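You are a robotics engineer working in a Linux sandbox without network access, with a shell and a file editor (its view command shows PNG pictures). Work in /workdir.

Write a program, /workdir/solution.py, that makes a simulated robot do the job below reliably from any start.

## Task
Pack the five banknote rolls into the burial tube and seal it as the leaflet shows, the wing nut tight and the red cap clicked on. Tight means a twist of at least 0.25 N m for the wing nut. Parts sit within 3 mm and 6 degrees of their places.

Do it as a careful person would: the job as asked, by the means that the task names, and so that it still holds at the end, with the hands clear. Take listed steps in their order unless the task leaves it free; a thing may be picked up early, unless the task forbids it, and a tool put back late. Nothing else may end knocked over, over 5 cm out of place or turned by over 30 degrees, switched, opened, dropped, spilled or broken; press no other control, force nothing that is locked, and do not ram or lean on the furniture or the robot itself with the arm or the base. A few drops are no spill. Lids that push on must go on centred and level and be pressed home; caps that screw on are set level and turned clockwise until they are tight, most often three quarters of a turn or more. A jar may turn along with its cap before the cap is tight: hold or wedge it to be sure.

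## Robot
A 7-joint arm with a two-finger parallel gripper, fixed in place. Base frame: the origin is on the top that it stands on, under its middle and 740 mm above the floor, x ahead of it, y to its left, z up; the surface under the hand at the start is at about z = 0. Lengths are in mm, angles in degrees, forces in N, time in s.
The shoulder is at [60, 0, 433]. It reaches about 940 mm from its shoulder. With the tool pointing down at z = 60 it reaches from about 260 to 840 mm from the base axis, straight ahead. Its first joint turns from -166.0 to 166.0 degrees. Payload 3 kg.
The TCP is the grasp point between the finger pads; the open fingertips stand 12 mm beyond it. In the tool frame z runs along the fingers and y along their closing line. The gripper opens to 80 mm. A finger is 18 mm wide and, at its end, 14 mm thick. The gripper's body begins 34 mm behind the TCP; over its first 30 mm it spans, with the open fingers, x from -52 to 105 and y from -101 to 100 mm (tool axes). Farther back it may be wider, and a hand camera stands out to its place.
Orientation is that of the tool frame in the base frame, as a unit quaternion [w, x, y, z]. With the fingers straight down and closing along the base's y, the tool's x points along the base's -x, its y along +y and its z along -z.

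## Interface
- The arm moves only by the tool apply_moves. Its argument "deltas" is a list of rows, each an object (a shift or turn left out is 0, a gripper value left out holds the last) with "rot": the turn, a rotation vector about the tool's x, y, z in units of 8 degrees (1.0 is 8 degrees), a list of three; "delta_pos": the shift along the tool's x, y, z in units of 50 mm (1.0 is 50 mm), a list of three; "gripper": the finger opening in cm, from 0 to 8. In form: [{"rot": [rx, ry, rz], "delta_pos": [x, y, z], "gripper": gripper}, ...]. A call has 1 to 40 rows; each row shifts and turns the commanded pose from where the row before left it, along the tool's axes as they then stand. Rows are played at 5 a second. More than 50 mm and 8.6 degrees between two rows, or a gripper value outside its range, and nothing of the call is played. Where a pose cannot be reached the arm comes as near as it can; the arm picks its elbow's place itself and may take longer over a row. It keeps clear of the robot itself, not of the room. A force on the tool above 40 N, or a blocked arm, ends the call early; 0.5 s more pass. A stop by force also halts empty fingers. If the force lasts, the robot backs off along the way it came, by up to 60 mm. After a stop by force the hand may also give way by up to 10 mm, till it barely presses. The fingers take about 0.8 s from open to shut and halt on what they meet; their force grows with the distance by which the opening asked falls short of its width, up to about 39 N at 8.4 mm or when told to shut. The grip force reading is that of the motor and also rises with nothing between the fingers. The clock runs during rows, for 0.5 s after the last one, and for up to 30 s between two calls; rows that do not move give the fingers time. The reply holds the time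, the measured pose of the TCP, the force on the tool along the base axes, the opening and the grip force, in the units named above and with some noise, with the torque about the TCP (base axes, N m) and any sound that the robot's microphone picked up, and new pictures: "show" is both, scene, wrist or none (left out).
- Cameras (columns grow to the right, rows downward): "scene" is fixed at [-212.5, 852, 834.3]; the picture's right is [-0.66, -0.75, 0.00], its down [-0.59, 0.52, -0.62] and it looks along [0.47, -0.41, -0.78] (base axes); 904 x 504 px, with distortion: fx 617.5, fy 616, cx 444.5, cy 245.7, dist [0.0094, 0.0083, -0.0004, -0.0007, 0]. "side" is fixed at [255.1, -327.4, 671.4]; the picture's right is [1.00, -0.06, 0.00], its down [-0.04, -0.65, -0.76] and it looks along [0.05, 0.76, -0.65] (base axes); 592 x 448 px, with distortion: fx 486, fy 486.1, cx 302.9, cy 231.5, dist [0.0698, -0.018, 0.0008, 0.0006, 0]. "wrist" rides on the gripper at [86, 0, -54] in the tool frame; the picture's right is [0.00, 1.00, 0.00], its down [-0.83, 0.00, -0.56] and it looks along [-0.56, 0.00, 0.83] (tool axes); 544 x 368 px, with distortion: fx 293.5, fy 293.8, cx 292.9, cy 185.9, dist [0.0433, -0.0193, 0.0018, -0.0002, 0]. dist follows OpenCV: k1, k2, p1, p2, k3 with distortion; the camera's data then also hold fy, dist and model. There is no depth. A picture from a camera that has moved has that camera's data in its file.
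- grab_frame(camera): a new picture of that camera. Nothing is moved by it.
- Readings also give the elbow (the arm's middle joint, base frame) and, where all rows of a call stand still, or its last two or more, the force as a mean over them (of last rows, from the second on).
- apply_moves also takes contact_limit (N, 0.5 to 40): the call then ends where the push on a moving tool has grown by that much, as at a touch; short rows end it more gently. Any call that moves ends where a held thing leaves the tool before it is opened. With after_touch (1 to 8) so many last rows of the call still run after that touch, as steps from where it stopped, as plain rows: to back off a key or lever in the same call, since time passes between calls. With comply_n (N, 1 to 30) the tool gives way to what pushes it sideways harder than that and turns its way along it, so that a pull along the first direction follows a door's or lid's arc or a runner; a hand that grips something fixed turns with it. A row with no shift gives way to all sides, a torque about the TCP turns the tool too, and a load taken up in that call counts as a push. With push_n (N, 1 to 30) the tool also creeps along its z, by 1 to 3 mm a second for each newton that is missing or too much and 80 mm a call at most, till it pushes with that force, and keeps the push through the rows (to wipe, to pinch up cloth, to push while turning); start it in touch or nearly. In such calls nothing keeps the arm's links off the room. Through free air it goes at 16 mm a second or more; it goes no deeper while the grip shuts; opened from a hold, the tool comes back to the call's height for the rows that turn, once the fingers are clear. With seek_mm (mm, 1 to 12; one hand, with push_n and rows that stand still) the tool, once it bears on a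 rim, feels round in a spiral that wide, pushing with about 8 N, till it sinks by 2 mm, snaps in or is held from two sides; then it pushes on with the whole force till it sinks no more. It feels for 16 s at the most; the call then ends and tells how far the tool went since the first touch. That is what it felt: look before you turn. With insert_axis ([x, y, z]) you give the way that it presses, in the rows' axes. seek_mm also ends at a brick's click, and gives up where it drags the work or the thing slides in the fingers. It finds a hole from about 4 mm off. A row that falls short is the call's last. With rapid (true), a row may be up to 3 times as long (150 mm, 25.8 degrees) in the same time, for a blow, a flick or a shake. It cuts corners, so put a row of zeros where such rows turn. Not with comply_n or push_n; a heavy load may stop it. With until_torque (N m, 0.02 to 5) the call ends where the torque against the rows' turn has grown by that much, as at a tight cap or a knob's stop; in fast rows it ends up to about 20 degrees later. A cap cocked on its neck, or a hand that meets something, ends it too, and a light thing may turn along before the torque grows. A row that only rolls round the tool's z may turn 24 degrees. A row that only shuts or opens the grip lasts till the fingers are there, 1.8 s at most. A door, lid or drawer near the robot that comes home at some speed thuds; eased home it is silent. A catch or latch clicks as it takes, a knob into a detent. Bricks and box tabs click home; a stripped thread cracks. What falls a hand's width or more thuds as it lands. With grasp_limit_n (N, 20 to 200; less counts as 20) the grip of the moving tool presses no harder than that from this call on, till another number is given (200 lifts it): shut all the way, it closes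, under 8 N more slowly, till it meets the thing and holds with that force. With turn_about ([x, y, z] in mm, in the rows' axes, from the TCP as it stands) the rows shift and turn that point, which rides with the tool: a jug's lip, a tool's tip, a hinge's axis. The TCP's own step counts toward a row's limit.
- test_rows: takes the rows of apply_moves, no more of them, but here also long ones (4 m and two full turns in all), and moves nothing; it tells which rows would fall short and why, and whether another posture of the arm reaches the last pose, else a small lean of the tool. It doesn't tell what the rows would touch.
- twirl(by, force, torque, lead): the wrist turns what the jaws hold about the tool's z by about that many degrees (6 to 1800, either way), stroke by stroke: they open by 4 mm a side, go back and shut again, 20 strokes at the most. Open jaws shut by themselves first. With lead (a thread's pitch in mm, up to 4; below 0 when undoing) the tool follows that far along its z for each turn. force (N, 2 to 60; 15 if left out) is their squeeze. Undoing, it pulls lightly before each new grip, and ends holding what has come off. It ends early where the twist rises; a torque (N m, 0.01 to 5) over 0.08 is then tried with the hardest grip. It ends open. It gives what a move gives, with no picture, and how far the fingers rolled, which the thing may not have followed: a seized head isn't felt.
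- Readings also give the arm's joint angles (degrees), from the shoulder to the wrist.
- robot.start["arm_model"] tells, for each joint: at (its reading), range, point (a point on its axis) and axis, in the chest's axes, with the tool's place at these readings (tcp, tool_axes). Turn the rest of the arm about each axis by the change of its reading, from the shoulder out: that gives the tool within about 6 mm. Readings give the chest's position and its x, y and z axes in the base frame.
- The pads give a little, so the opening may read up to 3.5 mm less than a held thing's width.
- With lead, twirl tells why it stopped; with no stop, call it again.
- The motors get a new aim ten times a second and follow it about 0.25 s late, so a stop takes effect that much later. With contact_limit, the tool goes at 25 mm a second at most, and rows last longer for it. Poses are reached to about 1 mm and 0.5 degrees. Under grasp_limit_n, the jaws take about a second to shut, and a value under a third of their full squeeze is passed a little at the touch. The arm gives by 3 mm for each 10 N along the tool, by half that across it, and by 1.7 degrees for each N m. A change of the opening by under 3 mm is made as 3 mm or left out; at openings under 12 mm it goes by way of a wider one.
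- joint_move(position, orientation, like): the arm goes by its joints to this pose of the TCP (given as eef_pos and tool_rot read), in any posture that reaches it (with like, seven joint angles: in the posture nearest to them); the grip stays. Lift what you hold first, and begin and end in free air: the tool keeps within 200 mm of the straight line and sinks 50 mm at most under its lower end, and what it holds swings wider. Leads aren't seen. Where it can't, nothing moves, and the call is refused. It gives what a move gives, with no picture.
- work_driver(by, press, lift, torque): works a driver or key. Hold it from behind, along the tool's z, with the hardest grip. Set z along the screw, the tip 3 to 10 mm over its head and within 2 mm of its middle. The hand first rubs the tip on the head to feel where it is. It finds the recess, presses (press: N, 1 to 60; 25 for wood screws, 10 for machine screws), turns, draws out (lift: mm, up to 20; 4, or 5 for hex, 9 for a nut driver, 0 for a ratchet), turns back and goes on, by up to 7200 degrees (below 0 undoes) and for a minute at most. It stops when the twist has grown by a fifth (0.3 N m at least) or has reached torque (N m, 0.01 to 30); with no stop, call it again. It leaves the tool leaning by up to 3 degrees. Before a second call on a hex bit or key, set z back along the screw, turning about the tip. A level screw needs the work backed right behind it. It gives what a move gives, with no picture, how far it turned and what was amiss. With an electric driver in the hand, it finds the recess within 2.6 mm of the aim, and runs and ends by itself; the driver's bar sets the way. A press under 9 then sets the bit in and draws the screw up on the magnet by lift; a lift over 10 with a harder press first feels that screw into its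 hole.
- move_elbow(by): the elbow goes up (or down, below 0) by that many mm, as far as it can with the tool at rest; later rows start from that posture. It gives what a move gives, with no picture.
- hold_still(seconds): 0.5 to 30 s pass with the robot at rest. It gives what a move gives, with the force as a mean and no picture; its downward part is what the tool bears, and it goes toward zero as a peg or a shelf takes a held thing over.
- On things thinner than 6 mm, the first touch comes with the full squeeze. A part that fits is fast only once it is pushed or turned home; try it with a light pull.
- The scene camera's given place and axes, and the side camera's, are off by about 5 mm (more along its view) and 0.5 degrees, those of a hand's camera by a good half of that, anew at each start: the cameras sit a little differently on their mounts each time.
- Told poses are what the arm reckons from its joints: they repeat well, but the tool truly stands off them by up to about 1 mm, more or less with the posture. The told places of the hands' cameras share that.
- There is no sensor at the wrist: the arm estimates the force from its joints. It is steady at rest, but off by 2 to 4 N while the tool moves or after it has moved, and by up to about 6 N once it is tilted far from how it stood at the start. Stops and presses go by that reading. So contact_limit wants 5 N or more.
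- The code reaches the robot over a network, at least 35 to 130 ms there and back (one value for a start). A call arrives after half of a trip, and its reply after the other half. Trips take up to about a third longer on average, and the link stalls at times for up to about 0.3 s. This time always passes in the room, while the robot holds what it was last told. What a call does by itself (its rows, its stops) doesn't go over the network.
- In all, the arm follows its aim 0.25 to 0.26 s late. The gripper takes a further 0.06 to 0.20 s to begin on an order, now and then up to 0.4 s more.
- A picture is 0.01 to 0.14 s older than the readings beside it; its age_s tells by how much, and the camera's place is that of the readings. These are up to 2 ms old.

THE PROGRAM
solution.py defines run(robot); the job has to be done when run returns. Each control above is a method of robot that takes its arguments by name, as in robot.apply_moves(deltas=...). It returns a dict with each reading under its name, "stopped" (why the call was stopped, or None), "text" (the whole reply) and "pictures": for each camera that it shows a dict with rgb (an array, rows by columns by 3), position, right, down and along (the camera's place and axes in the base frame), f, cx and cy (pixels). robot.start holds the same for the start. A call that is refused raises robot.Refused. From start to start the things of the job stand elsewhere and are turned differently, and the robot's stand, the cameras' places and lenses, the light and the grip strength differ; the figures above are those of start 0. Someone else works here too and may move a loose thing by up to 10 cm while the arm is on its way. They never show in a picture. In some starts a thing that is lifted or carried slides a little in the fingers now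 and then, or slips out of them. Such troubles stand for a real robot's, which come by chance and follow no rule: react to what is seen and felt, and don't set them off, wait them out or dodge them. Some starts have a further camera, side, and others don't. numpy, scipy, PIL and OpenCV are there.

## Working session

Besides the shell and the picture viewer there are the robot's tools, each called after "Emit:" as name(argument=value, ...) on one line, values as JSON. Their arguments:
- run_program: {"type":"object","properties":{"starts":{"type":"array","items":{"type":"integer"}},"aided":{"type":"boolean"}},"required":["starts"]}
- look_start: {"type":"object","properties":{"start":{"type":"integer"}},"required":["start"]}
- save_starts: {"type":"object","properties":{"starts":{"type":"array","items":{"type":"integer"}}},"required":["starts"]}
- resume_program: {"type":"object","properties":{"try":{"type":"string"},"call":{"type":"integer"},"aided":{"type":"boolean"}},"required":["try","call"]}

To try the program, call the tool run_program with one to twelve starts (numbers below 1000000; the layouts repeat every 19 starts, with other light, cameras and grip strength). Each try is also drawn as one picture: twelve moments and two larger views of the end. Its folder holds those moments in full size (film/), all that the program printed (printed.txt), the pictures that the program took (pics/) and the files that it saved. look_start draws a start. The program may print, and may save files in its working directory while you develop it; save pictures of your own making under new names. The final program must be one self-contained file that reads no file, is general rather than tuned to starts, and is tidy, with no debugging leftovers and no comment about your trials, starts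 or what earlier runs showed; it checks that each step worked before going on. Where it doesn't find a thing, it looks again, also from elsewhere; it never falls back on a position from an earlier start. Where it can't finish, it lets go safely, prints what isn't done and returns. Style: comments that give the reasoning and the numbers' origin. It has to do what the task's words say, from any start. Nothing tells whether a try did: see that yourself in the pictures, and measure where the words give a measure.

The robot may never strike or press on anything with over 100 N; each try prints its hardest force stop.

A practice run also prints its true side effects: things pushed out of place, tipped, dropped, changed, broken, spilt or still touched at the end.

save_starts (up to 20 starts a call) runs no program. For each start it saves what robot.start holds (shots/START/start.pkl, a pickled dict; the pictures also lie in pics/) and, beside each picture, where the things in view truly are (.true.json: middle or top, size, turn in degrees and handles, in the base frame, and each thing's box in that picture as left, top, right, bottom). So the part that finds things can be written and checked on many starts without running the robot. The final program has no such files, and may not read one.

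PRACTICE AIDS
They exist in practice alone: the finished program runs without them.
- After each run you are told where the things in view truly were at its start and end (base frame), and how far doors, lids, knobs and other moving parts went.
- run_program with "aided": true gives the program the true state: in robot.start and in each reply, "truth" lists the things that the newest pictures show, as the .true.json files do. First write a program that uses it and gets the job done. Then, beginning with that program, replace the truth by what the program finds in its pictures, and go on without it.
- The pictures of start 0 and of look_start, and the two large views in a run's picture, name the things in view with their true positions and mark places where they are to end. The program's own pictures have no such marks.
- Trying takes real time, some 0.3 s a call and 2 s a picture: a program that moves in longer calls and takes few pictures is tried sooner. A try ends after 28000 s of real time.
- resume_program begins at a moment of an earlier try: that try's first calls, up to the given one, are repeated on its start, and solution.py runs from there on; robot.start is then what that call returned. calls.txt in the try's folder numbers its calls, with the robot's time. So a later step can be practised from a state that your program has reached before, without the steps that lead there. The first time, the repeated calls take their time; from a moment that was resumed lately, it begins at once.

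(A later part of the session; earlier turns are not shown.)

Emit:
run_program(starts=[76,77,78,79,80,81,82,83,88,89,90,92], aided=true)

```text
start 76: the program ran to its end; ended at 882 s after 413 calls; force stops 0; side effects: none; picture: runs/020_start76/film.png
truly, at the start (base frame, mm): seal ring middle [388.0, 560.0, 17.0], turned -90.0 degrees; drying puck middle [218.0, 470.0, 15.0], turned -90.0 degrees; roll carrier middle [240.0, 570.0, 32.0], turned -90.0 degrees; orange banknote roll middle [397.0, 734.0, 41.0], turned 163.0 degrees; orange banknote roll middle [265.0, 740.0, 41.0], turned 0.0 degrees; orange banknote roll middle [318.0, 695.0, 41.0], turned -90.0 degrees; orange banknote roll middle [293.0, 787.0, 12.0], turned -174.0 degrees; orange banknote roll middle [123.0, 728.0, 12.0], turned -90.0 degrees; drain pipe middle [388.0, 240.0, 63.0], turned -90.0 degrees; tube lid middle [240.0, 225.0, 24.0], turned -90.0 degrees; sealing washer middle [393.0, 69.0, 13.0], turned -176.0 degrees; wing nut middle [322.0, 56.0, 19.0], turned -107.0 degrees; rod cap middle [450.0, 111.0, 16.0], turned -165.0 degrees; tube foot middle [348.0, 400.0, 101.0], turned -90.0 degrees; green parts board middle [318.0, 400.0, 8.0], turned -90.0 degrees; burial tube leaflet middle [583.0, 400.0, 133.0], turned -90.0 degrees
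truly, at the end (base frame, mm): seal ring middle [348.0, 400.0, 21.0], turned -130.0 degrees; drying puck middle [348.0, 401.0, 39.0], turned -63.0 degrees; roll carrier middle [347.0, 400.0, 70.0], turned -163.0 degrees; orange banknote roll middle [320.0, 422.0, 83.0], turned 22.0 degrees; orange banknote roll middle [358.0, 367.0, 83.0], turned 79.0 degrees; orange banknote roll middle [319.0, 381.0, 83.0], turned 39.0 degrees; orange banknote roll middle [359.0, 433.0, 83.0], turned 57.0 degrees; orange banknote roll middle [382.0, 400.0, 83.0], turned 38.0 degrees; drain pipe middle [348.0, 400.0, 79.0], turned -121.0 degrees; tube lid middle [348.0, 400.0, 140.0], turned -141.0 degrees; sealing washer middle [348.0, 401.0, 160.0], turned -144.0 degrees; wing nut middle [348.0, 400.0, 176.0], turned -136.0 degrees; rod cap middle [348.0, 400.0, 197.0], turned -75.0 degrees; tube foot middle [348.0, 400.0, 101.0], turned -91.0 degrees; green parts board middle [318.0, 400.0, 8.0], turned -90.0 degrees; burial tube leaflet middle [583.0, 400.0, 133.0], turned -90.0 degrees
Trouble with the puck: the puck is not where it was.
   #410 SOUND ['heard: snap']
The tube is packed and sealed.

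start 77: the program ran to its end; ended at 945 s after 453 calls; force stops 0; side effects: none; picture: runs/020_start77/film.png
truly, at the start (base frame, mm): seal ring middle [352.0, -197.0, 17.0], turned -135.0 degrees; drying puck middle [168.0, -153.0, 15.0], turned 51.0 degrees; roll carrier middle [255.0, -85.0, 32.0], turned -135.0 degrees; orange banknote roll middle [493.0, -231.0, 12.0], turned -140.0 degrees; orange banknote roll middle [437.0, -91.0, 41.0], turned -135.0 degrees; orange banknote roll middle [568.0, -177.0, 12.0], turned -133.0 degrees; orange banknote roll middle [255.0, 81.0, 12.0], turned -131.0 degrees; orange banknote roll middle [420.0, -16.0, 41.0], turned 52.0 degrees; drain pipe middle [96.0, -444.0, 63.0], turned -43.0 degrees; tube lid middle [11.0, -329.0, 24.0], turned -135.0 degrees; sealing washer middle [69.0, -563.0, 13.0], turned 126.0 degrees; wing nut middle [-23.0, -498.0, 19.0], turned 91.0 degrees; rod cap middle [-58.0, -566.0, 8.0], turned 1.0 degrees; burial tube leaflet middle [377.0, -447.0, 133.0], turned -135.0 degrees; tube foot middle [211.0, -281.0, 101.0], turned -135.0 degrees; green parts board middle [189.0, -260.0, 8.0], turned -135.0 degrees
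truly, at the end (base frame, mm): seal ring middle [211.0, -282.0, 21.0], turned 142.0 degrees; drying puck middle [210.0, -281.0, 39.0], turned -6.0 degrees; roll carrier middle [211.0, -281.0, 70.0], turned -137.0 degrees; orange banknote roll middle [194.0, -311.0, 83.0], turned 139.0 degrees; orange banknote roll middle [207.0, -246.0, 83.0], turned -71.0 degrees; orange banknote roll middle [242.0, -266.0, 83.0], turned 136.0 degrees; orange banknote roll middle [235.0, -306.0, 83.0], turned -166.0 degrees; orange banknote roll middle [176.0, -275.0, 83.0], turned -85.0 degrees; drain pipe middle [210.0, -282.0, 79.0], turned -29.0 degrees; tube lid middle [211.0, -282.0, 140.0], turned -140.0 degrees; sealing washer middle [210.0, -282.0, 160.0], turned 124.0 degrees; wing nut middle [211.0, -282.0, 176.0], turned 172.0 degrees; rod cap middle [211.0, -282.0, 197.0], turned -105.0 degrees; tube foot middle [211.0, -282.0, 101.0], turned -136.0 degrees; green parts board middle [189.0, -260.0, 8.0], turned -135.0 degrees; burial tube leaflet middle [377.0, -447.0, 133.0], turned -135.0 degrees
Trouble with the roll: the roll is not between the fingers.
Trouble with the roll: the hand did not arrive (stopped in row 7: the held thing left the tool; the commanded pose is now the measured one).
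   #450 SOUND ['heard: snap']
The tube is packed and sealed.

start 78: the program ran to its end; ended at 924 s after 425 calls; force stops 0; side effects: none; picture: runs/020_start78/film.png
truly, at the start (base frame, mm): seal ring middle [388.0, 110.0, 17.0], turned -90.0 degrees; drying puck middle [241.0, -5.0, 15.0], turned -16.0 degrees; roll carrier middle [240.0, 120.0, 32.0], turned -90.0 degrees; orange banknote roll middle [270.0, 298.0, 41.0], turned 28.0 degrees; orange banknote roll middle [480.0, 310.0, 33.0], turned 94.0 degrees; orange banknote roll middle [500.0, 216.0, 12.0], turned 90.0 degrees; orange banknote roll middle [402.0, 288.0, 41.0], turned 91.0 degrees; orange banknote roll middle [184.0, 289.0, 41.0], turned 159.0 degrees; drain pipe middle [388.0, -210.0, 63.0], turned -90.0 degrees; tube lid middle [240.0, -225.0, 24.0], turned -90.0 degrees; sealing washer middle [443.0, -315.0, 13.0], turned 73.0 degrees; wing nut middle [204.0, -411.0, 11.0], turned 14.0 degrees; rod cap middle [464.0, -373.0, 16.0], turned -102.0 degrees; burial tube leaflet middle [583.0, -50.0, 133.0], turned -90.0 degrees; tube foot middle [348.0, -50.0, 101.0], turned -90.0 degrees; green parts board middle [318.0, -50.0, 8.0], turned -90.0 degrees
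truly, at the end (base frame, mm): seal ring middle [348.0, -50.0, 21.0], turned -161.0 degrees; drying puck middle [347.0, -50.0, 39.0], turned 115.0 degrees; roll carrier middle [347.0, -50.0, 70.0], turned -90.0 degrees; orange banknote roll middle [319.0, -29.0, 83.0], turned 58.0 degrees; orange banknote roll middle [358.0, -83.0, 83.0], turned 34.0 degrees; orange banknote roll middle [381.0, -50.0, 83.0], turned -124.0 degrees; orange banknote roll middle [358.0, -16.0, 83.0], turned 80.0 degrees; orange banknote roll middle [320.0, -70.0, 83.0], turned 1.0 degrees; drain pipe middle [348.0, -50.0, 79.0], turned -101.0 degrees; tube lid middle [348.0, -50.0, 140.0], turned -91.0 degrees; sealing washer middle [348.0, -50.0, 160.0], turned 21.0 degrees; wing nut middle [348.0, -50.0, 176.0], turned 33.0 degrees; rod cap middle [348.0, -50.0, 197.0], turned -74.0 degrees; tube foot middle [348.0, -50.0, 101.0], turned -90.0 degrees; green parts board middle [318.0, -50.0, 8.0], turned -90.0 degrees; burial tube leaflet middle [583.0, -50.0, 133.0], turned -90.0 degrees
Trouble with the lid: the fingers met something on the way to the lid.
   #422 SOUND ['heard: snap']
The tube is packed and sealed.

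start 79: the program ran to its end; ended at 932 s after 439 calls; force stops 0; side effects: none; picture: runs/020_start79/film.png
truly, at the start (base frame, mm): seal ring middle [388.0, 210.0, 17.0], turned -90.0 degrees; drying puck middle [236.0, 10.0, 15.0], turned -41.0 degrees; roll carrier middle [240.0, 220.0, 32.0], turned -90.0 degrees; orange banknote roll middle [509.0, 302.0, 12.0], turned 90.0 degrees; orange banknote roll middle [357.0, 386.0, 41.0], turned -147.0 degrees; orange banknote roll middle [294.0, 370.0, 41.0], turned -90.0 degrees; orange banknote roll middle [180.0, 371.0, 41.0], turned 57.0 degrees; orange banknote roll middle [240.0, 393.0, 41.0], turned 44.0 degrees; drain pipe middle [388.0, -110.0, 63.0], turned -90.0 degrees; tube lid middle [240.0, -125.0, 24.0], turned -90.0 degrees; sealing washer middle [290.0, -297.0, 13.0], turned -118.0 degrees; wing nut middle [197.0, -329.0, 8.0], turned 13.0 degrees; rod cap middle [434.0, -292.0, 16.0], turned 170.0 degrees; tube foot middle [348.0, 50.0, 101.0], turned -90.0 degrees; green parts board middle [318.0, 50.0, 8.0], turned -90.0 degrees; burial tube leaflet middle [583.0, 50.0, 133.0], turned -90.0 degrees
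truly, at the end (base frame, mm): seal ring middle [348.0, 50.0, 21.0], turned -121.0 degrees; drying puck middle [347.0, 51.0, 39.0], turned 147.0 degrees; roll carrier middle [348.0, 51.0, 70.0], turned -91.0 degrees; orange banknote roll middle [383.0, 51.0, 83.0], turned -76.0 degrees; orange banknote roll middle [319.0, 31.0, 83.0], turned 102.0 degrees; orange banknote roll middle [319.0, 72.0, 83.0], turned -49.0 degrees; orange banknote roll middle [358.0, 18.0, 83.0], turned -36.0 degrees; orange banknote roll middle [359.0, 84.0, 83.0], turned 3.0 degrees; drain pipe middle [348.0, 50.0, 79.0], turned -69.0 degrees; tube lid middle [348.0, 49.0, 140.0], turned -61.0 degrees; sealing washer middle [348.0, 50.0, 160.0], turned -66.0 degrees; wing nut middle [348.0, 50.0, 176.0], turned 155.0 degrees; rod cap middle [348.0, 50.0, 197.0], turned 47.0 degrees; tube foot middle [348.0, 50.0, 101.0], turned -91.0 degrees; green parts board middle [318.0, 50.0, 8.0], turned -90.0 degrees; burial tube leaflet middle [583.0, 50.0, 133.0], turned -90.0 degrees
   #436 SOUND ['heard: snap']
The tube is packed and sealed.

start 80: the program ran to its end; ended at 1013 s after 481 calls; force stops 0; side effects: none; picture: runs/020_start80/film.png
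truly, at the start (base frame, mm): seal ring middle [388.0, 160.0, 17.0], turned -90.0 degrees; drying puck middle [226.0, -51.0, 15.0], turned 175.0 degrees; roll carrier middle [240.0, 170.0, 32.0], turned -90.0 degrees; orange banknote roll middle [286.0, 392.0, 12.0], turned -8.0 degrees; orange banknote roll middle [373.0, 295.0, 41.0], turned -90.0 degrees; orange banknote roll middle [318.0, 295.0, 41.0], turned -90.0 degrees; orange banknote roll middle [361.0, 349.0, 41.0], turned -147.0 degrees; orange banknote roll middle [377.0, 398.0, 12.0], turned 2.0 degrees; drain pipe middle [375.0, -185.0, 63.0], turned 9.0 degrees; tube lid middle [240.0, -175.0, 24.0], turned -90.0 degrees; sealing washer middle [387.0, -295.0, 13.0], turned -113.0 degrees; wing nut middle [495.0, -330.0, 9.0], turned 85.0 degrees; rod cap middle [209.0, -385.0, 7.0], turned -1.0 degrees; tube foot middle [348.0, 0.0, 101.0], turned -90.0 degrees; green parts board middle [318.0, 0.0, 8.0], turned -90.0 degrees; burial tube leaflet middle [583.0, 0.0, 133.0], turned -90.0 degrees
truly, at the end (base frame, mm): seal ring middle [348.0, 0.0, 21.0], turned -130.0 degrees; drying puck middle [347.0, 0.0, 39.0], turned -161.0 degrees; roll carrier middle [347.0, 0.0, 70.0], turned -91.0 degrees; orange banknote roll middle [382.0, -1.0, 83.0], turned -77.0 degrees; orange banknote roll middle [320.0, 21.0, 83.0], turned -18.0 degrees; orange banknote roll middle [357.0, -33.0, 83.0], turned -28.0 degrees; orange banknote roll middle [318.0, -20.0, 83.0], turned 72.0 degrees; orange banknote roll middle [359.0, 32.0, 83.0], turned 107.0 degrees; drain pipe middle [347.0, 0.0, 79.0], turned 10.0 degrees; tube lid middle [348.0, 0.0, 140.0], turned -57.0 degrees; sealing washer middle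 [348.0, 0.0, 160.0], turned -78.0 degrees; wing nut middle [348.0, 0.0, 176.0], turned -160.0 degrees; rod cap middle [348.0, 0.0, 197.0], turned -133.0 degrees; tube foot middle [348.0, 0.0, 101.0], turned -91.0 degrees; green parts board middle [318.0, 0.0, 8.0], turned -90.0 degrees; burial tube leaflet middle [583.0, 0.0, 133.0], turned -90.0 degrees
   #136 SOUND ['heard: thud']
Trouble with the roll: the hand did not arrive (stopped in row 7: the held thing left the tool; the commanded pose is now the measured one).
Trouble with the roll: the hand did not arrive (stopped in row 6: the held thing left the tool; the commanded pose is now the measured one).
   #287 SOUND ['heard: thud']
Trouble with the lid: the hand did not arrive (stopped in row 7: the held thing left the tool; the commanded pose is now the measured one).
   #478 SOUND ['heard: snap']
The tube is packed and sealed.

start 81: the program ran to its end; ended at 866 s after 427 calls; force stops 0; side effects: none; picture: runs/020_start81/film.png
truly, at the start (base frame, mm): seal ring middle [387.0, -161.0, 17.0], turned -135.0 degrees; drying puck middle [221.0, -122.0, 15.0], turned -139.0 degrees; roll carrier middle [290.0, -50.0, 32.0], turned -135.0 degrees; orange banknote roll middle [503.0, -141.0, 41.0], turned 40.0 degrees; orange banknote roll middle [520.0, 45.0, 12.0], turned 136.0 degrees; orange banknote roll middle [602.0, -133.0, 12.0], turned -131.0 degrees; orange banknote roll middle [393.0, 90.0, 41.0], turned -39.0 degrees; orange banknote roll middle [516.0, -41.0, 41.0], turned -118.0 degrees; drain pipe middle [175.0, -368.0, 63.0], turned 38.0 degrees; tube lid middle [46.0, -293.0, 24.0], turned -135.0 degrees; sealing washer middle [-116.0, -397.0, 9.0],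 turned 60.0 degrees; wing nut middle [98.0, -551.0, 19.0], turned 125.0 degrees; rod cap middle [13.0, -504.0, 16.0], turned -154.0 degrees; burial tube leaflet middle [412.0, -412.0, 133.0], turned -135.0 degrees; tube foot middle [246.0, -246.0, 101.0], turned -135.0 degrees; green parts board middle [225.0, -225.0, 8.0], turned -135.0 degrees
truly, at the end (base frame, mm): seal ring middle [246.0, -247.0, 21.0], turned 151.0 degrees; drying puck middle [246.0, -246.0, 39.0], turned -35.0 degrees; roll carrier middle [246.0, -247.0, 70.0], turned -135.0 degrees; orange banknote roll middle [277.0, -230.0, 83.0], turned 95.0 degrees; orange banknote roll middle [230.0, -278.0, 83.0], turned 97.0 degrees; orange banknote roll middle [271.0, -271.0, 83.0], turned 79.0 degrees; orange banknote roll middle [240.0, -212.0, 83.0], turned -4.0 degrees; orange banknote roll middle [210.0, -242.0, 83.0], turned 108.0 degrees; drain pipe middle [246.0, -246.0, 79.0], turned 42.0 degrees; tube lid middle [246.0, -246.0, 140.0], turned -101.0 degrees; sealing washer middle [246.0, -247.0, 160.0], turned 136.0 degrees; wing nut middle [246.0, -246.0, 176.0], turned 154.0 degrees; rod cap middle [246.0, -246.0, 197.0], turned -41.0 degrees; tube foot middle [246.0, -246.0, 101.0], turned -136.0 degrees; green parts board middle [225.0, -225.0, 8.0], turned -135.0 degrees; burial tube leaflet middle [412.0, -412.0, 133.0], turned -135.0 degrees
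   #424 SOUND ['heard: snap']
The tube is packed and sealed.

start 82: the program ran to its end; ended at 774 s after 368 calls; force stops 0; side effects: none; picture: runs/020_start82/film.png
truly, at the start (base frame, mm): seal ring middle [388.0, 210.0, 17.0], turned -90.0 degrees; drying puck middle [218.0, 120.0, 15.0], turned -90.0 degrees; roll carrier middle [240.0, 220.0, 32.0], turned -90.0 degrees; orange banknote roll middle [465.0, 385.0, 41.0], turned 9.0 degrees; orange banknote roll middle [373.0, 345.0, 41.0], turned -90.0 degrees; orange banknote roll middle [320.0, 382.0, 41.0], turned 22.0 degrees; orange banknote roll middle [262.0, 377.0, 41.0], turned 33.0 degrees; orange banknote roll middle [170.0, 345.0, 41.0], turned 18.0 degrees; drain pipe middle [388.0, -121.0, 63.0], turned -139.0 degrees; tube lid middle [240.0, -125.0, 24.0], turned -90.0 degrees; sealing washer middle [262.0, -305.0, 11.0], turned 112.0 degrees; wing nut middle [441.0, -285.0, 19.0], turned 178.0 degrees; rod cap middle [317.0, -297.0, 15.0], turned 17.0 degrees; tube foot middle [348.0, 50.0, 101.0], turned -90.0 degrees; green parts board middle [318.0, 50.0, 8.0], turned -90.0 degrees; burial tube leaflet middle [583.0, 50.0, 133.0], turned -90.0 degrees
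truly, at the end (base frame, mm): seal ring middle [348.0, 50.0, 21.0], turned -140.0 degrees; drying puck middle [348.0, 50.0, 39.0], turned -91.0 degrees; roll carrier middle [348.0, 51.0, 70.0], turned -92.0 degrees; orange banknote roll middle [383.0, 50.0, 83.0], turned -33.0 degrees; orange banknote roll middle [320.0, 72.0, 83.0], turned -1.0 degrees; orange banknote roll middle [360.0, 85.0, 83.0], turned -10.0 degrees; orange banknote roll middle [358.0, 17.0, 83.0], turned -50.0 degrees; orange banknote roll middle [319.0, 31.0, 83.0], turned -124.0 degrees; drain pipe middle [349.0, 50.0, 79.0], turned -131.0 degrees; tube lid middle [348.0, 50.0, 140.0], turned -71.0 degrees; sealing washer middle [348.0, 50.0, 160.0], turned 15.0 degrees; wing nut middle [348.0, 50.0, 176.0], turned -127.0 degrees; rod cap middle [348.0, 50.0, 197.0], turned -1.0 degrees; tube foot middle [348.0, 50.0, 101.0], turned -91.0 degrees; green parts board middle [318.0, 50.0, 8.0], turned -90.0 degrees; burial tube leaflet middle [583.0, 50.0, 133.0], turned -90.0 degrees
   #365 SOUND ['heard: snap']
The tube is packed and sealed.

start 83: the program ran to its end; ended at 538 s after 255 calls; force stops 0; side effects: none; picture: runs/020_start83/film.png
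truly, at the start (base frame, mm): seal ring middle [388.0, 560.0, 17.0], turned -90.0 degrees; drying puck middle [233.0, 464.0, 15.0], turned -40.0 degrees; roll carrier middle [240.0, 570.0, 32.0], turned -90.0 degrees; orange banknote roll middle [425.0, 729.0, 41.0], turned 170.0 degrees; orange banknote roll middle [455.0, 661.0, 41.0], turned -3.0 degrees; orange banknote roll middle [295.0, 737.0, 41.0], turned 123.0 degrees; orange banknote roll middle [132.0, 699.0, 12.0], turned -91.0 degrees; orange banknote roll middle [215.0, 801.0, 12.0], turned 0.0 degrees; drain pipe middle [388.0, 240.0, 63.0], turned -90.0 degrees; tube lid middle [240.0, 225.0, 24.0], turned -90.0 degrees; sealing washer middle [386.0, 47.0, 11.0], turned 30.0 degrees; wing nut middle [450.0, 39.0, 14.0], turned -110.0 degrees; rod cap middle [293.0, 60.0, 16.0], turned -101.0 degrees; burial tube leaflet middle [583.0, 400.0, 133.0], turned -90.0 degrees; tube foot middle [348.0, 400.0, 101.0], turned -90.0 degrees; green parts board middle [318.0, 400.0, 8.0], turned -90.0 degrees
truly, at the end (base frame, mm): seal ring middle [348.0, 400.0, 21.0], turned -89.0 degrees; drying puck middle [348.0, 399.0, 39.0], turned -31.0 degrees; roll carrier middle [347.0, 399.0, 70.0], turned -163.0 degrees; orange banknote roll middle [429.0, 797.0, 12.0], turned -156.0 degrees; orange banknote roll middle [317.0, 379.0, 83.0], turned 7.0 degrees; orange banknote roll middle [357.0, 367.0, 83.0], turned -147.0 degrees; orange banknote roll middle [319.0, 419.0, 83.0], turned 53.0 degrees; orange banknote roll middle [381.0, 399.0, 83.0], turned 129.0 degrees; drain pipe middle [388.0, 240.0, 63.0], turned -90.0 degrees; tube lid middle [240.0, 225.0, 24.0], turned -90.0 degrees; sealing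 washer middle [386.0, 47.0, 11.0], turned 30.0 degrees; wing nut middle [450.0, 39.0, 14.0], turned -110.0 degrees; rod cap middle [294.0, 60.0, 15.0], turned -26.0 degrees; tube foot middle [347.0, 400.0, 101.0], turned -90.0 degrees; green parts board middle [318.0, 400.0, 8.0], turned -90.0 degrees; burial tube leaflet middle [583.0, 400.0, 133.0], turned -90.0 degrees
Trouble with the puck: the puck is not between the fingers.
Trouble with the roll: the hand did not arrive (stopped in row 7: the held thing left the tool; the commanded pose is now the measured one).
Trouble with the roll: the hand finds no way to put the roll in its place.
Trouble with the roll: the hand finds no way to put the roll in its place.
Trouble with the roll: the hand finds no way to put the roll in its place.
Trouble with the roll: the hand finds no way to put the roll in its place.
Trouble with the roll: the hand finds no way to put the roll in its place.
Trouble with the roll: the hand finds no way to put the roll in its place.
Trouble with the roll: the hand finds no way to put the roll in its place.
Stopped: seven attempts with the roll failed. Not done: put the roll on, square the carrier, put the pipe on, put the lid on, put the washer on, put the nut on, tighten the nut, put the cap on, click the cap home.

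start 88: the program ran to its end; ended at 813 s after 395 calls; force stops 0; side effects: none; picture: runs/020_start88/film.png
truly, at the start (base frame, mm): seal ring middle [388.0, 160.0, 17.0], turned -90.0 degrees; drying puck middle [218.0, 70.0, 15.0], turned -90.0 degrees; roll carrier middle [240.0, 170.0, 32.0], turned -90.0 degrees; orange banknote roll middle [208.0, 296.0, 41.0], turned 88.0 degrees; orange banknote roll middle [286.0, 394.0, 12.0], turned 0.0 degrees; orange banknote roll middle [342.0, 318.0, 41.0], turned -40.0 degrees; orange banknote roll middle [196.0, 344.0, 41.0], turned 3.0 degrees; orange banknote roll middle [440.0, 342.0, 41.0], turned -27.0 degrees; drain pipe middle [388.0, -160.0, 63.0], turned -90.0 degrees; tube lid middle [240.0, -175.0, 24.0], turned -90.0 degrees; sealing washer middle [413.0, -295.0, 13.0], turned -90.0 degrees; wing nut middle [393.0, -349.0, 19.0], turned -113.0 degrees; rod cap middle [480.0, -265.0, 7.0], turned 0.0 degrees; tube foot middle [348.0, 0.0, 101.0], turned -90.0 degrees; green parts board middle [318.0, 0.0, 8.0], turned -90.0 degrees; burial tube leaflet middle [582.0, 17.0, 133.0], turned -89.0 degrees
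truly, at the end (base frame, mm): seal ring middle [348.0, 0.0, 21.0], turned -163.0 degrees; drying puck middle [348.0, 0.0, 39.0], turned -112.0 degrees; roll carrier middle [348.0, 0.0, 70.0], turned -89.0 degrees; orange banknote roll middle [320.0, -20.0, 83.0], turned -61.0 degrees; orange banknote roll middle [384.0, 1.0, 83.0], turned 115.0 degrees; orange banknote roll middle [359.0, 34.0, 83.0], turned -69.0 degrees; orange banknote roll middle [320.0, 21.0, 83.0], turned 35.0 degrees; orange banknote roll middle [359.0, -33.0, 83.0], turned -86.0 degrees; drain pipe middle [347.0, 0.0, 79.0], turned -89.0 degrees; tube lid middle [348.0, 0.0, 140.0], turned -57.0 degrees; sealing washer middle [348.0, 0.0, 160.0], turned -31.0 degrees; wing nut middle [348.0, 0.0, 176.0], turned -134.0 degrees; rod cap middle [348.0, 0.0, 197.0], turned -55.0 degrees; tube foot middle [348.0, 0.0, 101.0], turned -91.0 degrees; green parts board middle [318.0, 0.0, 8.0], turned -90.0 degrees; burial tube leaflet middle [582.0, 17.0, 133.0], turned -89.0 degrees
   #392 SOUND ['heard: snap']
The tube is packed and sealed.

start 89: the program ran to its end; ended at 861 s after 413 calls; force stops 0; side effects: none; picture: runs/020_start89/film.png
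truly, at the start (base frame, mm): seal ring middle [388.0, -40.0, 17.0], turned -90.0 degrees; drying puck middle [218.0, -130.0, 15.0], turned -90.0 degrees; roll carrier middle [240.0, -30.0, 32.0], turned -90.0 degrees; orange banknote roll middle [428.0, 95.0, 41.0], turned -90.0 degrees; orange banknote roll middle [398.0, 139.0, 41.0], turned -93.0 degrees; orange banknote roll middle [356.0, 196.0, 12.0], turned 179.0 degrees; orange banknote roll middle [307.0, 130.0, 41.0], turned 85.0 degrees; orange banknote roll middle [525.0, 63.0, 12.0], turned -80.0 degrees; drain pipe middle [388.0, -360.0, 63.0], turned -90.0 degrees; tube lid middle [240.0, -375.0, 24.0], turned -90.0 degrees; sealing washer middle [375.0, -539.0, 13.0], turned -90.0 degrees; wing nut middle [294.0, -528.0, 19.0], turned 148.0 degrees; rod cap middle [265.0, -595.0, 8.0], turned -52.0 degrees; burial tube leaflet middle [583.0, -200.0, 133.0], turned -90.0 degrees; tube foot middle [348.0, -200.0, 101.0], turned -90.0 degrees; green parts board middle [318.0, -200.0, 8.0], turned -90.0 degrees
truly, at the end (base frame, mm): seal ring middle [348.0, -200.0, 21.0], turned -161.0 degrees; drying puck middle [348.0, -200.0, 39.0], turned -71.0 degrees; roll carrier middle [348.0, -200.0, 70.0], turned -90.0 degrees; orange banknote roll middle [319.0, -221.0, 83.0], turned 157.0 degrees; orange banknote roll middle [320.0, -180.0, 83.0], turned -55.0 degrees; orange banknote roll middle [359.0, -234.0, 83.0], turned -107.0 degrees; orange banknote roll middle [360.0, -167.0, 83.0], turned 83.0 degrees; orange banknote roll middle [383.0, -201.0, 83.0], turned 112.0 degrees; drain pipe middle [349.0, -200.0, 79.0], turned -89.0 degrees; tube lid middle [349.0, -200.0, 140.0], turned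 -40.0 degrees; sealing washer middle [348.0, -200.0, 160.0], turned -84.0 degrees; wing nut middle [348.0, -200.0, 176.0], turned 130.0 degrees; rod cap middle [348.0, -200.0, 197.0], turned -51.0 degrees; tube foot middle [348.0, -200.0, 101.0], turned -90.0 degrees; green parts board middle [318.0, -200.0, 8.0], turned -90.0 degrees; burial tube leaflet middle [583.0, -200.0, 133.0], turned -90.0 degrees
Trouble with the roll: the roll is not where it was.
   #410 SOUND ['heard: snap']
The tube is packed and sealed.

start 90: the program ran to its end; ended at 785 s after 380 calls; force stops 0; side effects: none; picture: runs/020_start90/film.png
truly, at the start (base frame, mm): seal ring middle [388.0, 210.0, 17.0], turned -90.0 degrees; drying puck middle [218.0, 120.0, 15.0], turned -90.0 degrees; roll carrier middle [240.0, 220.0, 32.0], turned -90.0 degrees; orange banknote roll middle [115.0, 348.0, 12.0], turned 90.0 degrees; orange banknote roll middle [467.0, 295.0, 41.0], turned 12.0 degrees; orange banknote roll middle [346.0, 351.0, 41.0], turned 34.0 degrees; orange banknote roll middle [399.0, 382.0, 41.0], turned 80.0 degrees; orange banknote roll middle [285.0, 434.0, 12.0], turned -7.0 degrees; drain pipe middle [397.0, -97.0, 63.0], turned -17.0 degrees; tube lid middle [240.0, -125.0, 24.0], turned -90.0 degrees; sealing washer middle [267.0, -299.0, 13.0], turned -157.0 degrees; wing nut middle [402.0, -248.0, 19.0], turned 84.0 degrees; rod cap middle [454.0, -268.0, 15.0], turned -97.0 degrees; tube foot middle [348.0, 50.0, 101.0], turned -90.0 degrees
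truly, at the end (base frame, mm): seal ring middle [348.0, 51.0, 21.0], turned -120.0 degrees; drying puck middle [348.0, 51.0, 39.0], turned -90.0 degrees; roll carrier middle [348.0, 50.0, 70.0], turned -91.0 degrees; orange banknote roll middle [359.0, 16.0, 83.0], turned -90.0 degrees; orange banknote roll middle [320.0, 70.0, 83.0], turned 74.0 degrees; orange banknote roll middle [320.0, 29.0, 83.0], turned -29.0 degrees; orange banknote roll middle [360.0, 83.0, 83.0], turned 150.0 degrees; drain pipe middle [349.0, 50.0, 79.0], turned 4.0 degrees; tube lid middle [349.0, 50.0, 140.0], turned -61.0 degrees; sealing washer middle [348.0, 50.0, 160.0], turned -101.0 degrees; wing nut middle [348.0, 50.0, 176.0], turned 54.0 degrees; rod cap middle [348.0, 50.0, 197.0], turned -88.0 degrees; tube foot middle [348.0, 50.0, 101.0], turned -91.0 degrees; green parts board middle [318.0, 50.0, 8.0], turned -90.0 degrees; burial tube leaflet middle [583.0, 50.0, 133.0], turned -90.0 degrees
   #377 SOUND ['heard: snap']
The tube is packed and sealed.

start 92: the program ran to its end; ended at 883 s after 435 calls; force stops 0; side effects: none; picture: runs/020_start92/film.png
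truly, at the start (base frame, mm): seal ring middle [388.0, 110.0, 17.0], turned -90.0 degrees; drying puck middle [218.0, 20.0, 15.0], turned -90.0 degrees; roll carrier middle [240.0, 120.0, 32.0], turned -90.0 degrees; orange banknote roll middle [461.0, 275.0, 41.0], turned 17.0 degrees; orange banknote roll middle [465.0, 229.0, 41.0], turned 133.0 degrees; orange banknote roll middle [331.0, 333.0, 12.0], turned 179.0 degrees; orange banknote roll middle [283.0, 338.0, 12.0], turned 178.0 degrees; orange banknote roll middle [206.0, 341.0, 12.0], turned 177.0 degrees; drain pipe middle [366.0, -183.0, 63.0], turned -90.0 degrees; tube lid middle [240.0, -225.0, 24.0], turned -90.0 degrees; sealing washer middle [197.0, -411.0, 9.0], turned 156.0 degrees; wing nut middle [223.0, -356.0, 19.0], turned 15.0 degrees; rod cap middle [435.0, -395.0, 16.0], turned 26.0 degrees; burial tube leaflet middle [583.0, -50.0, 133.0], turned -90.0 degrees; tube foot middle [348.0, -50.0, 101.0], turned -90.0 degrees; green parts board middle [318.0, -50.0, 8.0], turned -90.0 degrees
truly, at the end (base frame, mm): seal ring middle [348.0, -50.0, 21.0], turned -161.0 degrees; drying puck middle [348.0, -50.0, 39.0], turned -71.0 degrees; roll carrier middle [348.0, -50.0, 70.0], turned -91.0 degrees; orange banknote roll middle [321.0, -29.0, 83.0], turned 36.0 degrees; orange banknote roll middle [320.0, -71.0, 83.0], turned -9.0 degrees; orange banknote roll middle [359.0, -83.0, 83.0], turned 111.0 degrees; drain pipe middle [347.0, -50.0, 79.0], turned -90.0 degrees; tube lid middle [348.0, -50.0, 140.0], turned -51.0 degrees; sealing washer middle [348.0, -50.0, 160.0], turned -138.0 degrees; wing nut middle [348.0, -50.0, 176.0], turned 33.0 degrees; rod cap middle [348.0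, -50.0, 197.0], turned 50.0 degrees; tube foot middle [348.0, -50.0, 101.0], turned -91.0 degrees; green parts board middle [318.0, -50.0, 8.0], turned -90.0 degrees; burial tube leaflet middle [583.0, -50.0, 133.0], turned -90.0 degrees
Trouble with the puck: the hand did not arrive (None).
Trouble with the pipe: the pipe is not between the fingers.
   #432 SOUND ['heard: snap']
The tube is packed and sealed.
```

```bash
cd /workdir && echo "=== 83" && grep -v "stack None" runs/020_start83/log.txt | sed -n '/#1[6-9][0-9]/,$p' | cut -c1-190 | head -60; echo "=== 92"; grep -v "stack None" runs/020_start92/log.txt | grep -B7 -A5 "Trouble" | cut -c1-200; echo "=== 78"; grep -v "stack None" runs/020_start78/log.txt | grep -B5 -A4 "Trouble" | cut -c1-200; grep -h "square" runs/020_*/log.txt | sed 's/.*off=//' | tr '\n' ' '; for s in 90 92; do grep -c "== roll" runs/020_start$s/log.txt; done
```

```text
=== 83
   #161 STOP apply_moves: stopped in row 12: the force on the tool changed by as much as was asked; the commanded pose now lies on the row's line, as far along as the tool got
#161 331s lowered p[320.3 425.9 105.8] w23.1 g25.0 F[0.6 0.8 0.7] off[ 0.5  0.7 -0.3] lift=0.0
#163 332s cups carrier d[ 0.  -0.1  0. ] r[-0.  -0.   0.1] E[ 0.1 -1.6  0.5] t0/0 like=0.38 sights=0.78 off=-1.98
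#164 333s cranked p[319.1 424.7 106.7] w23.1 g24.8 F[1.1 0.6 0. ] off=-1.98
#165 334s cups carrier d[ 0.  -0.1  0. ] r[-0.  -0.   0.3] E[ 0.6 -1.5  0.6] t0/0 like=0.35 sights=0.78 off=-1.69
#168 338s placed roll d[ 0.7 -2.7  0.1] r[ 0.  -0.   0.5] E[ 2.  -1.7 -0.7] t0/0 merit=0.0 sights=0.0 free=0.0 dz=4.0 tilt=0.1
#171 347s placed roll d[-1.1 -1.3  0.7] r[0.1 0.  0.3] E[ 0.2 -0.3 -0.1] t0/0 merit=0.51 sights=0.8 free=0.52 dz=1.04 tilt=0.21
== roll at call 171
#171 347s restage p[303.8 419.1 214.5] w79.5 g0.1 F[ 0.  -1.   0.1] place=[235.4 353.3  20. ] take=65.33 leave=55.84 lean=105 w=24.0
#174 362s relocated roll d[ 0.7 -0.1  0. ] r[ 0.  -0.  -0.1] E[ 0.7 -0.4 -0.1] t90/90 merit=0.48 sights=1.0
#176 364s relocated roll d[-0.2  0.1  0. ] r[ 0.  0. -0.] E[ 0.5 -0.3 -0.1] t90/90 merit=0.46 sights=1.0
#179 368s gripped p[215.4 798.8  16. ] w22.8 g25.0 F[-1.6  0.8 -1.4] off[-0.1 -0.8 -0.1] 
#183 380s in hand roll d[-0.5  0.1  1.5] r[-0.1 -0.1  0.1] E[-0.2 -0.2  0.4] t90/90 merit=0.43
   #185 STOP apply_moves: stopped in row 11: the force on the tool changed by as much as was asked; the commanded pose now lies on the row's line, as far along as the tool got
#185 384s lowered p[208.9 369.1  23.1] w22.8 g24.7 F[ 0.   0.  -2.3] off[0.2 0.2 0.4] lift=0.0
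#187 387s plan roll p[208.3 368.8 151.3] w31.8 g0.1 F[-1.6 -0.3 -1.5] take=28.74 leave=22.31 lean=-43 w=24.0
#190 396s relocated roll d[-0.3  0.5  0. ] r[ 0.  -0.  -0.2] E[-0.  0. -0.] t90/90 merit=0.38 sights=1.0
#192 398s relocated roll d[-0.1  0.   0. ] r[ 0. -0. -0.] E[-0.1  0.1 -0. ] t90/90 merit=0.34 sights=1.0
#195 402s gripped p[186.8 381.6  24.5] w23.1 g24.3 F[-0.1  2.1  0.2] off[-0.6  0.1 -0.4] 
#199 410s in hand roll d[-0.5 -0.7 -1.4] r[-0.4  0.5 -0. ] E[-0.1 -0.2  0.5] t0/2 merit=0.45
#201 414s in hand roll d[ 0.6  0.4 -0. ] r[-0.7  0.6 -0. ] E[0.3 0.1 0.4] t1/1 merit=0.38
#201 414s cups carrier d[-0.5  0.2  0. ] r[ 0.  -0.   1.5] E[-0.5 -0.5  0.9] t0/0 like=0.32 sights=0.79 off=-0.23
   #203 STOP apply_moves: stopped in row 11: the force on the tool changed by as much as was asked; the commanded pose now lies on the row's line, as far along as the tool got
#203 418s lowered p[384.3 402.3 107.7] w23.1 g23.9 F[-0.2  0.2  1.1] off[0.  0.2 0.2] lift=0.0
#205 419s cups carrier d[-0.1 -0.2 -0. ] r[ 0.   0.  -0.7] E[-0.8 -0.6  0.6] t0/0 like=0.35 sights=0.71 off=-0.9
#208 424s placed roll d[-0.3 -1.4  0.5] r[-0.1 -0.  -0.3] E[ 0.3 -2.4 -0.3] t0/0 merit=0.0 sights=0.0 free=0.0 dz=4.0 tilt=0.03
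#210 428s placed roll d[-1.2  0.7  0.6] r[-0.1  0.   0. ] E[-0.6 -0.3 -0.2] t0/0 merit=0.46 sights=0.85 free=0.45 dz=1.12 tilt=0.94
== roll at call 210
Trouble with the roll: the hand finds no way to put the roll in its place.
#214 435s examined roll d[-0.  -0.2 -0. ] r[-0.1  0.3 -0.2] E[-0.  -0.7 -0.1] t90/90 merit=0.44
#214 435s ends roll d[0. 0. 0.] r[0. 0. 0.] E[-0.  -0.7 -0.1] t90/90 clear=6.591642379760742
#217 443s examined roll d[ 0.2  0.  -0. ] r[-0.   0.  -0.4] E[ 0.2 -0.5 -0.1] t90/90 merit=0.41
#217 443s ends roll d[0. 0. 0.] r[0. 0. 0.] E[ 0.2 -0.5 -0.1] t90/90 clear=17.36767578125
Trouble with the roll: the hand finds no way to put the roll in its place.
#221 454s examined roll d[-0.3 -0.2 -0. ] r[-0.1  0.2  0.2] E[-0.1 -0.7 -0.1] t90/90 merit=0.44
#221 454s ends roll d[0. 0. 0.] r[0. 0. 0.] E[-0.1 -0.7 -0.1] t90/90 clear=6.603458404541016
#224 461s examined roll d[-0.1  0.1 -0. ] r[-0.   0.1 -0. ] E[ 0.1 -0.4 -0.1] t90/90 merit=0.41
#224 461s ends roll d[0. 0. 0.] r[0. 0. 0.] E[ 0.1 -0.4 -0.1] t90/90 clear=17.171350479125977
Trouble with the roll: the hand finds no way to put the roll in its place.
#228 472s examined roll d[ 0.1 -0.5  0. ] r[-0.1  0.3  0.3] E[ 0.2 -0.9 -0.1] t90/90 merit=0.43
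#228 472s ends roll d[0. 0. 0.] r[0. 0. 0.] E[ 0.2 -0.9 -0.1] t90/90 clear=6.641552925109863
#231 479s examined roll d[ 0.3 -0.3 -0. ] r[-0.   0.   0.2] E[ 0.4 -0.7 -0.1] t90/90 merit=0.39
#231 479s ends roll d[0. 0. 0.] r[0. 0. 0.] E[ 0.4 -0.7 -0.1] t90/90 clear=17.668466567993164
Trouble with the roll: the hand finds no way to put the roll in its place.
#235 489s examined roll d[-0.2 -0.1  0. ] r[-0.1  0.2  0.1] E[ 0.1 -0.8 -0.1] t90/90 merit=0.44
#235 489s ends roll d[0. 0. 0.] r[0. 0. 0.] E[ 0.1 -0.8 -0.1] t90/90 clear=6.581787109375
#238 497s examined roll d[-0.1  0.1  0. ] r[ 0. -0.  0.] E[ 0.2 -0.6 -0.1] t90/90 merit=0.42
#238 497s ends roll d[0. 0. 0.] r[0. 0. 0.] E[ 0.2 -0.6 -0.1] t90/90 clear=17.34656524658203
Trouble with the roll: the hand finds no way to put the roll in its place.
#242 507s examined roll d[-0.2 -0.2  0. ] r[-0.1  0.3  0.1] E[ 0.  -0.7 -0.1] t90/90 merit=0.44
#242 507s ends roll d[0. 0. 0.] r[0. 0. 0.] E[ 0.  -0.7 -0.1] t90/90 clear=6.551709175109863
#245 515s examined roll d[-0.1  0.1 -0. ] r[-0.   0.  -0.1] E[ 0.2 -0.5 -0.1] t90/90 merit=0.41
#245 515s ends roll d[0. 0. 0.] r[0. 0. 0.] E[ 0.2 -0.5 -0.1] t90/90 clear=17.48645782470703
Trouble with the roll: the hand finds no way to put the roll in its place.
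#249 525s examined roll d[-0.1 -0.5  0. ] r[-0.1  0.3  0.1] E[ 0.  -1.  -0.1] t90/90 merit=0.43
#249 525s ends roll d[0. 0. 0.] r[0. 0. 0.] E[ 0.  -1.  -0.1] t90/90 clear=6.518282413482666
#252 533s examined roll d[ 0.1 -0.4  0. ] r[ 0.1 -0.1  0. ] E[ 0.2 -0.8 -0.1] t90/90 merit=0.41
#252 533s ends roll d[0. 0. 0.] r[0. 0. 0.] E[ 0.2 -0.8 -0.1] t90/90 clear=17.339977264404297
Trouble with the roll: the hand finds no way to put the roll in its place.
Stopped: seven attempts with the roll failed. Not done: put the roll on, square the carrier, put the pipe on, put the lid on, put the washer on, put the nut on, tighten the nut, put the cap 
=== 92
#23 62s gripped p[334.1 122.   26.9] w5.0 g43.2 F[ 3.2 -1.9  1.8] off[-0.3 -0.1 -0.1] 
#26 67s in hand ring d[-0.2  0.1  1.6] r[-0.8 -0.2 -0. ] E[ 0.7 -1.1  0.6] t1/1 merit=0.4
#28 70s in hand ring d[-0.   0.1 -0.1] r[ 0.3  0.  -0. ] E[ 0.2 -0.5  0.7] t0/0 merit=0.48
#30 79s lowered p[339.9   4.9  49.6] w4.8 g42.8 F[ 1.9 -1.2  2. ] off[-1.3  0.8 19.6] lift=19.14
#33 83s placed ring d[ 0.6 -0.6  0.3] r[-0.1  0.1  0. ] E[ 0.4 -1.2  0.2] t0/0 merit=0.49 sights=0.86 free=0.53 dz=0.15 tilt=2.77
== ring at call 33
#33 83s plan puck p[339.4   5.7 239.4] w79.8 g0.1 F[ 0.5 -0.8 -0.1] take=82.91 leave=58.87 lean=38 w=54.0
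Trouble with the puck: the hand did not arrive (None).
#45 98s examined puck d[ 0.2 -0.3 -0. ] r[ 0. -0.  0.] E[ 0.2 -0.9  0. ] t0/0 merit=0.57
#50 107s examined puck d[ 0.2 -0.3 -0. ] r[-0.  -0.  -0.1] E[ 0.1 -0.8  0. ] t0/0 merit=0.59
#50 107s plan puck p[245.  119.5 158.5] w79.8 g0.0 F[ 2.9 -2.5  0.6] take=96.35 leave=60.16 lean=38 w=54.0
#54 118s relocated puck d[0.2 0.4 0. ] r[-0. -0.  0.] E[ 0.3 -0.4  0. ] t0/0 merit=0.57 sights=1.0
#56 120s relocated puck d[0.1 0.2 0. ] r[ 0. -0.  0.] E[ 0.4 -0.2  0. ] t0/0 merit=0.57 sights=1.0
--
#222 436s cups carrier d[-0. -0.  0.] r[0. 0. 0.] E[-0.  -1.   0.6] t0/0 like=0.3 sights=0.52 off=-0.71
#222 436s square p[387.9 -50.1 237.8] w80.0 g0.1 F[ 0.4 -0.2  2. ] off=-0.71
== roll at call 222
#222 436s plan pipe p[387.9 -50.1 237.8] w80.0 g0.1 F[ 0.4 -0.2  2. ] take=7.42 leave=4.51 lean=43 w=3.0
#224 439s relocated pipe d[-0.1 -0.   0. ] r[-0. -0.  0.] E[-0.2 -0.7  0. ] t0/0 merit=0.68 sights=0.89
#226 441s relocated pipe d[0.2 0.1 0. ] r[-0. -0. -0.] E[-0.  -0.6  0. ] t0/0 merit=0.61 sights=0.75
#229 446s gripped p[ 341.5 -231.5  114.7] w0.0 g33.6 F[-0.5 -0.8  3.8] off[-0.2 -0.  -0.4] 
Trouble with the pipe: the pipe is not between the fingers.
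#234 452s examined pipe d[ 45.7 -84.4   0. ] r[ 0. -0. -0.] E[-0.3 -1.1  0. ] t0/0 merit=0.62
#236 456s examined pipe d[ 45.5 -84.    0. ] r[-0.  0. -0.] E[-0.5 -0.6  0. ] t0/0 merit=0.63
#236 456s plan pipe p[ 373.8 -333.9  259.9] w19.0 g0.0 F[-2.3 -0.1 -0.2] take=17.25 leave=9.39 lean=43 w=3.0
#238 463s relocated pipe d[ 0.4 -0.2 -0. ] r[-0. -0.  0.] E[-0.2 -0.8  0. ] t0/0 merit=0.68 sights=0.9
#240 465s relocated pipe d[ 0.1 -0.1  0. ] r[0. 0. 0.] E[-0.  -0.9  0. ] t0/0 merit=0.65 sights=0.75
=== 78
== pipe at call 235
#235 518s plan lid p[322.2 -97.6 321.4] w80.0 g0.1 F[1.8 0.  0.5] take=9.56 leave=10.34 lean=43 w=43.0
#237 525s relocated lid d[ 0.8 -0.1  0. ] r[-0. -0.  0.] E[ 0.2 -0.1 -0.2] t0/0 merit=0.58 sights=1.0
#239 527s relocated lid d[ 0.1 -0.1  0. ] r[ 0.  0. -0.] E[ 0.3 -0.2 -0.2] t0/0 merit=0.51 sights=0.91
   #241 STOP apply_moves: stopped in row 6: the force on the tool changed by as much as was asked; the commanded pose now lies on the row's line, as far along as the tool got
Trouble with the lid: the fingers met something on the way to the lid.
#245 536s examined lid d[30.9 44.3  0. ] r[-0.   0.   0.1] E[ 0.3  0.1 -0.2] t0/0 merit=0.52
#247 542s examined lid d[30.2 44.1  0. ] r[-0.   0.   0.1] E[-0.4 -0.  -0.2] t0/0 merit=0.45
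#247 542s plan lid p[ 415.8 -141.8  172.5] w55.0 g0.1 F[ 0.3 -0.8  1.5] take=21.87 leave=13.85 lean=38 w=43.0
#249 550s relocated lid d[0.8 0.1 0. ] r[-0.  0.  0.] E[ 0.4  0.1 -0.2] t0/0 merit=0.53 sights=1.0
-0.13 -1.38 0.57 -1.07 -1.16 0.59 -1.39 Stopped: seven attempts with the roll failed. Not done: put the roll on, square the carrier, put the pipe on, put the lid on, put the washer on, put the nut on, tighten the nut, put the cap on, click the cap home. 1.5 -0.25 -0.44 -0.71 6
6
```

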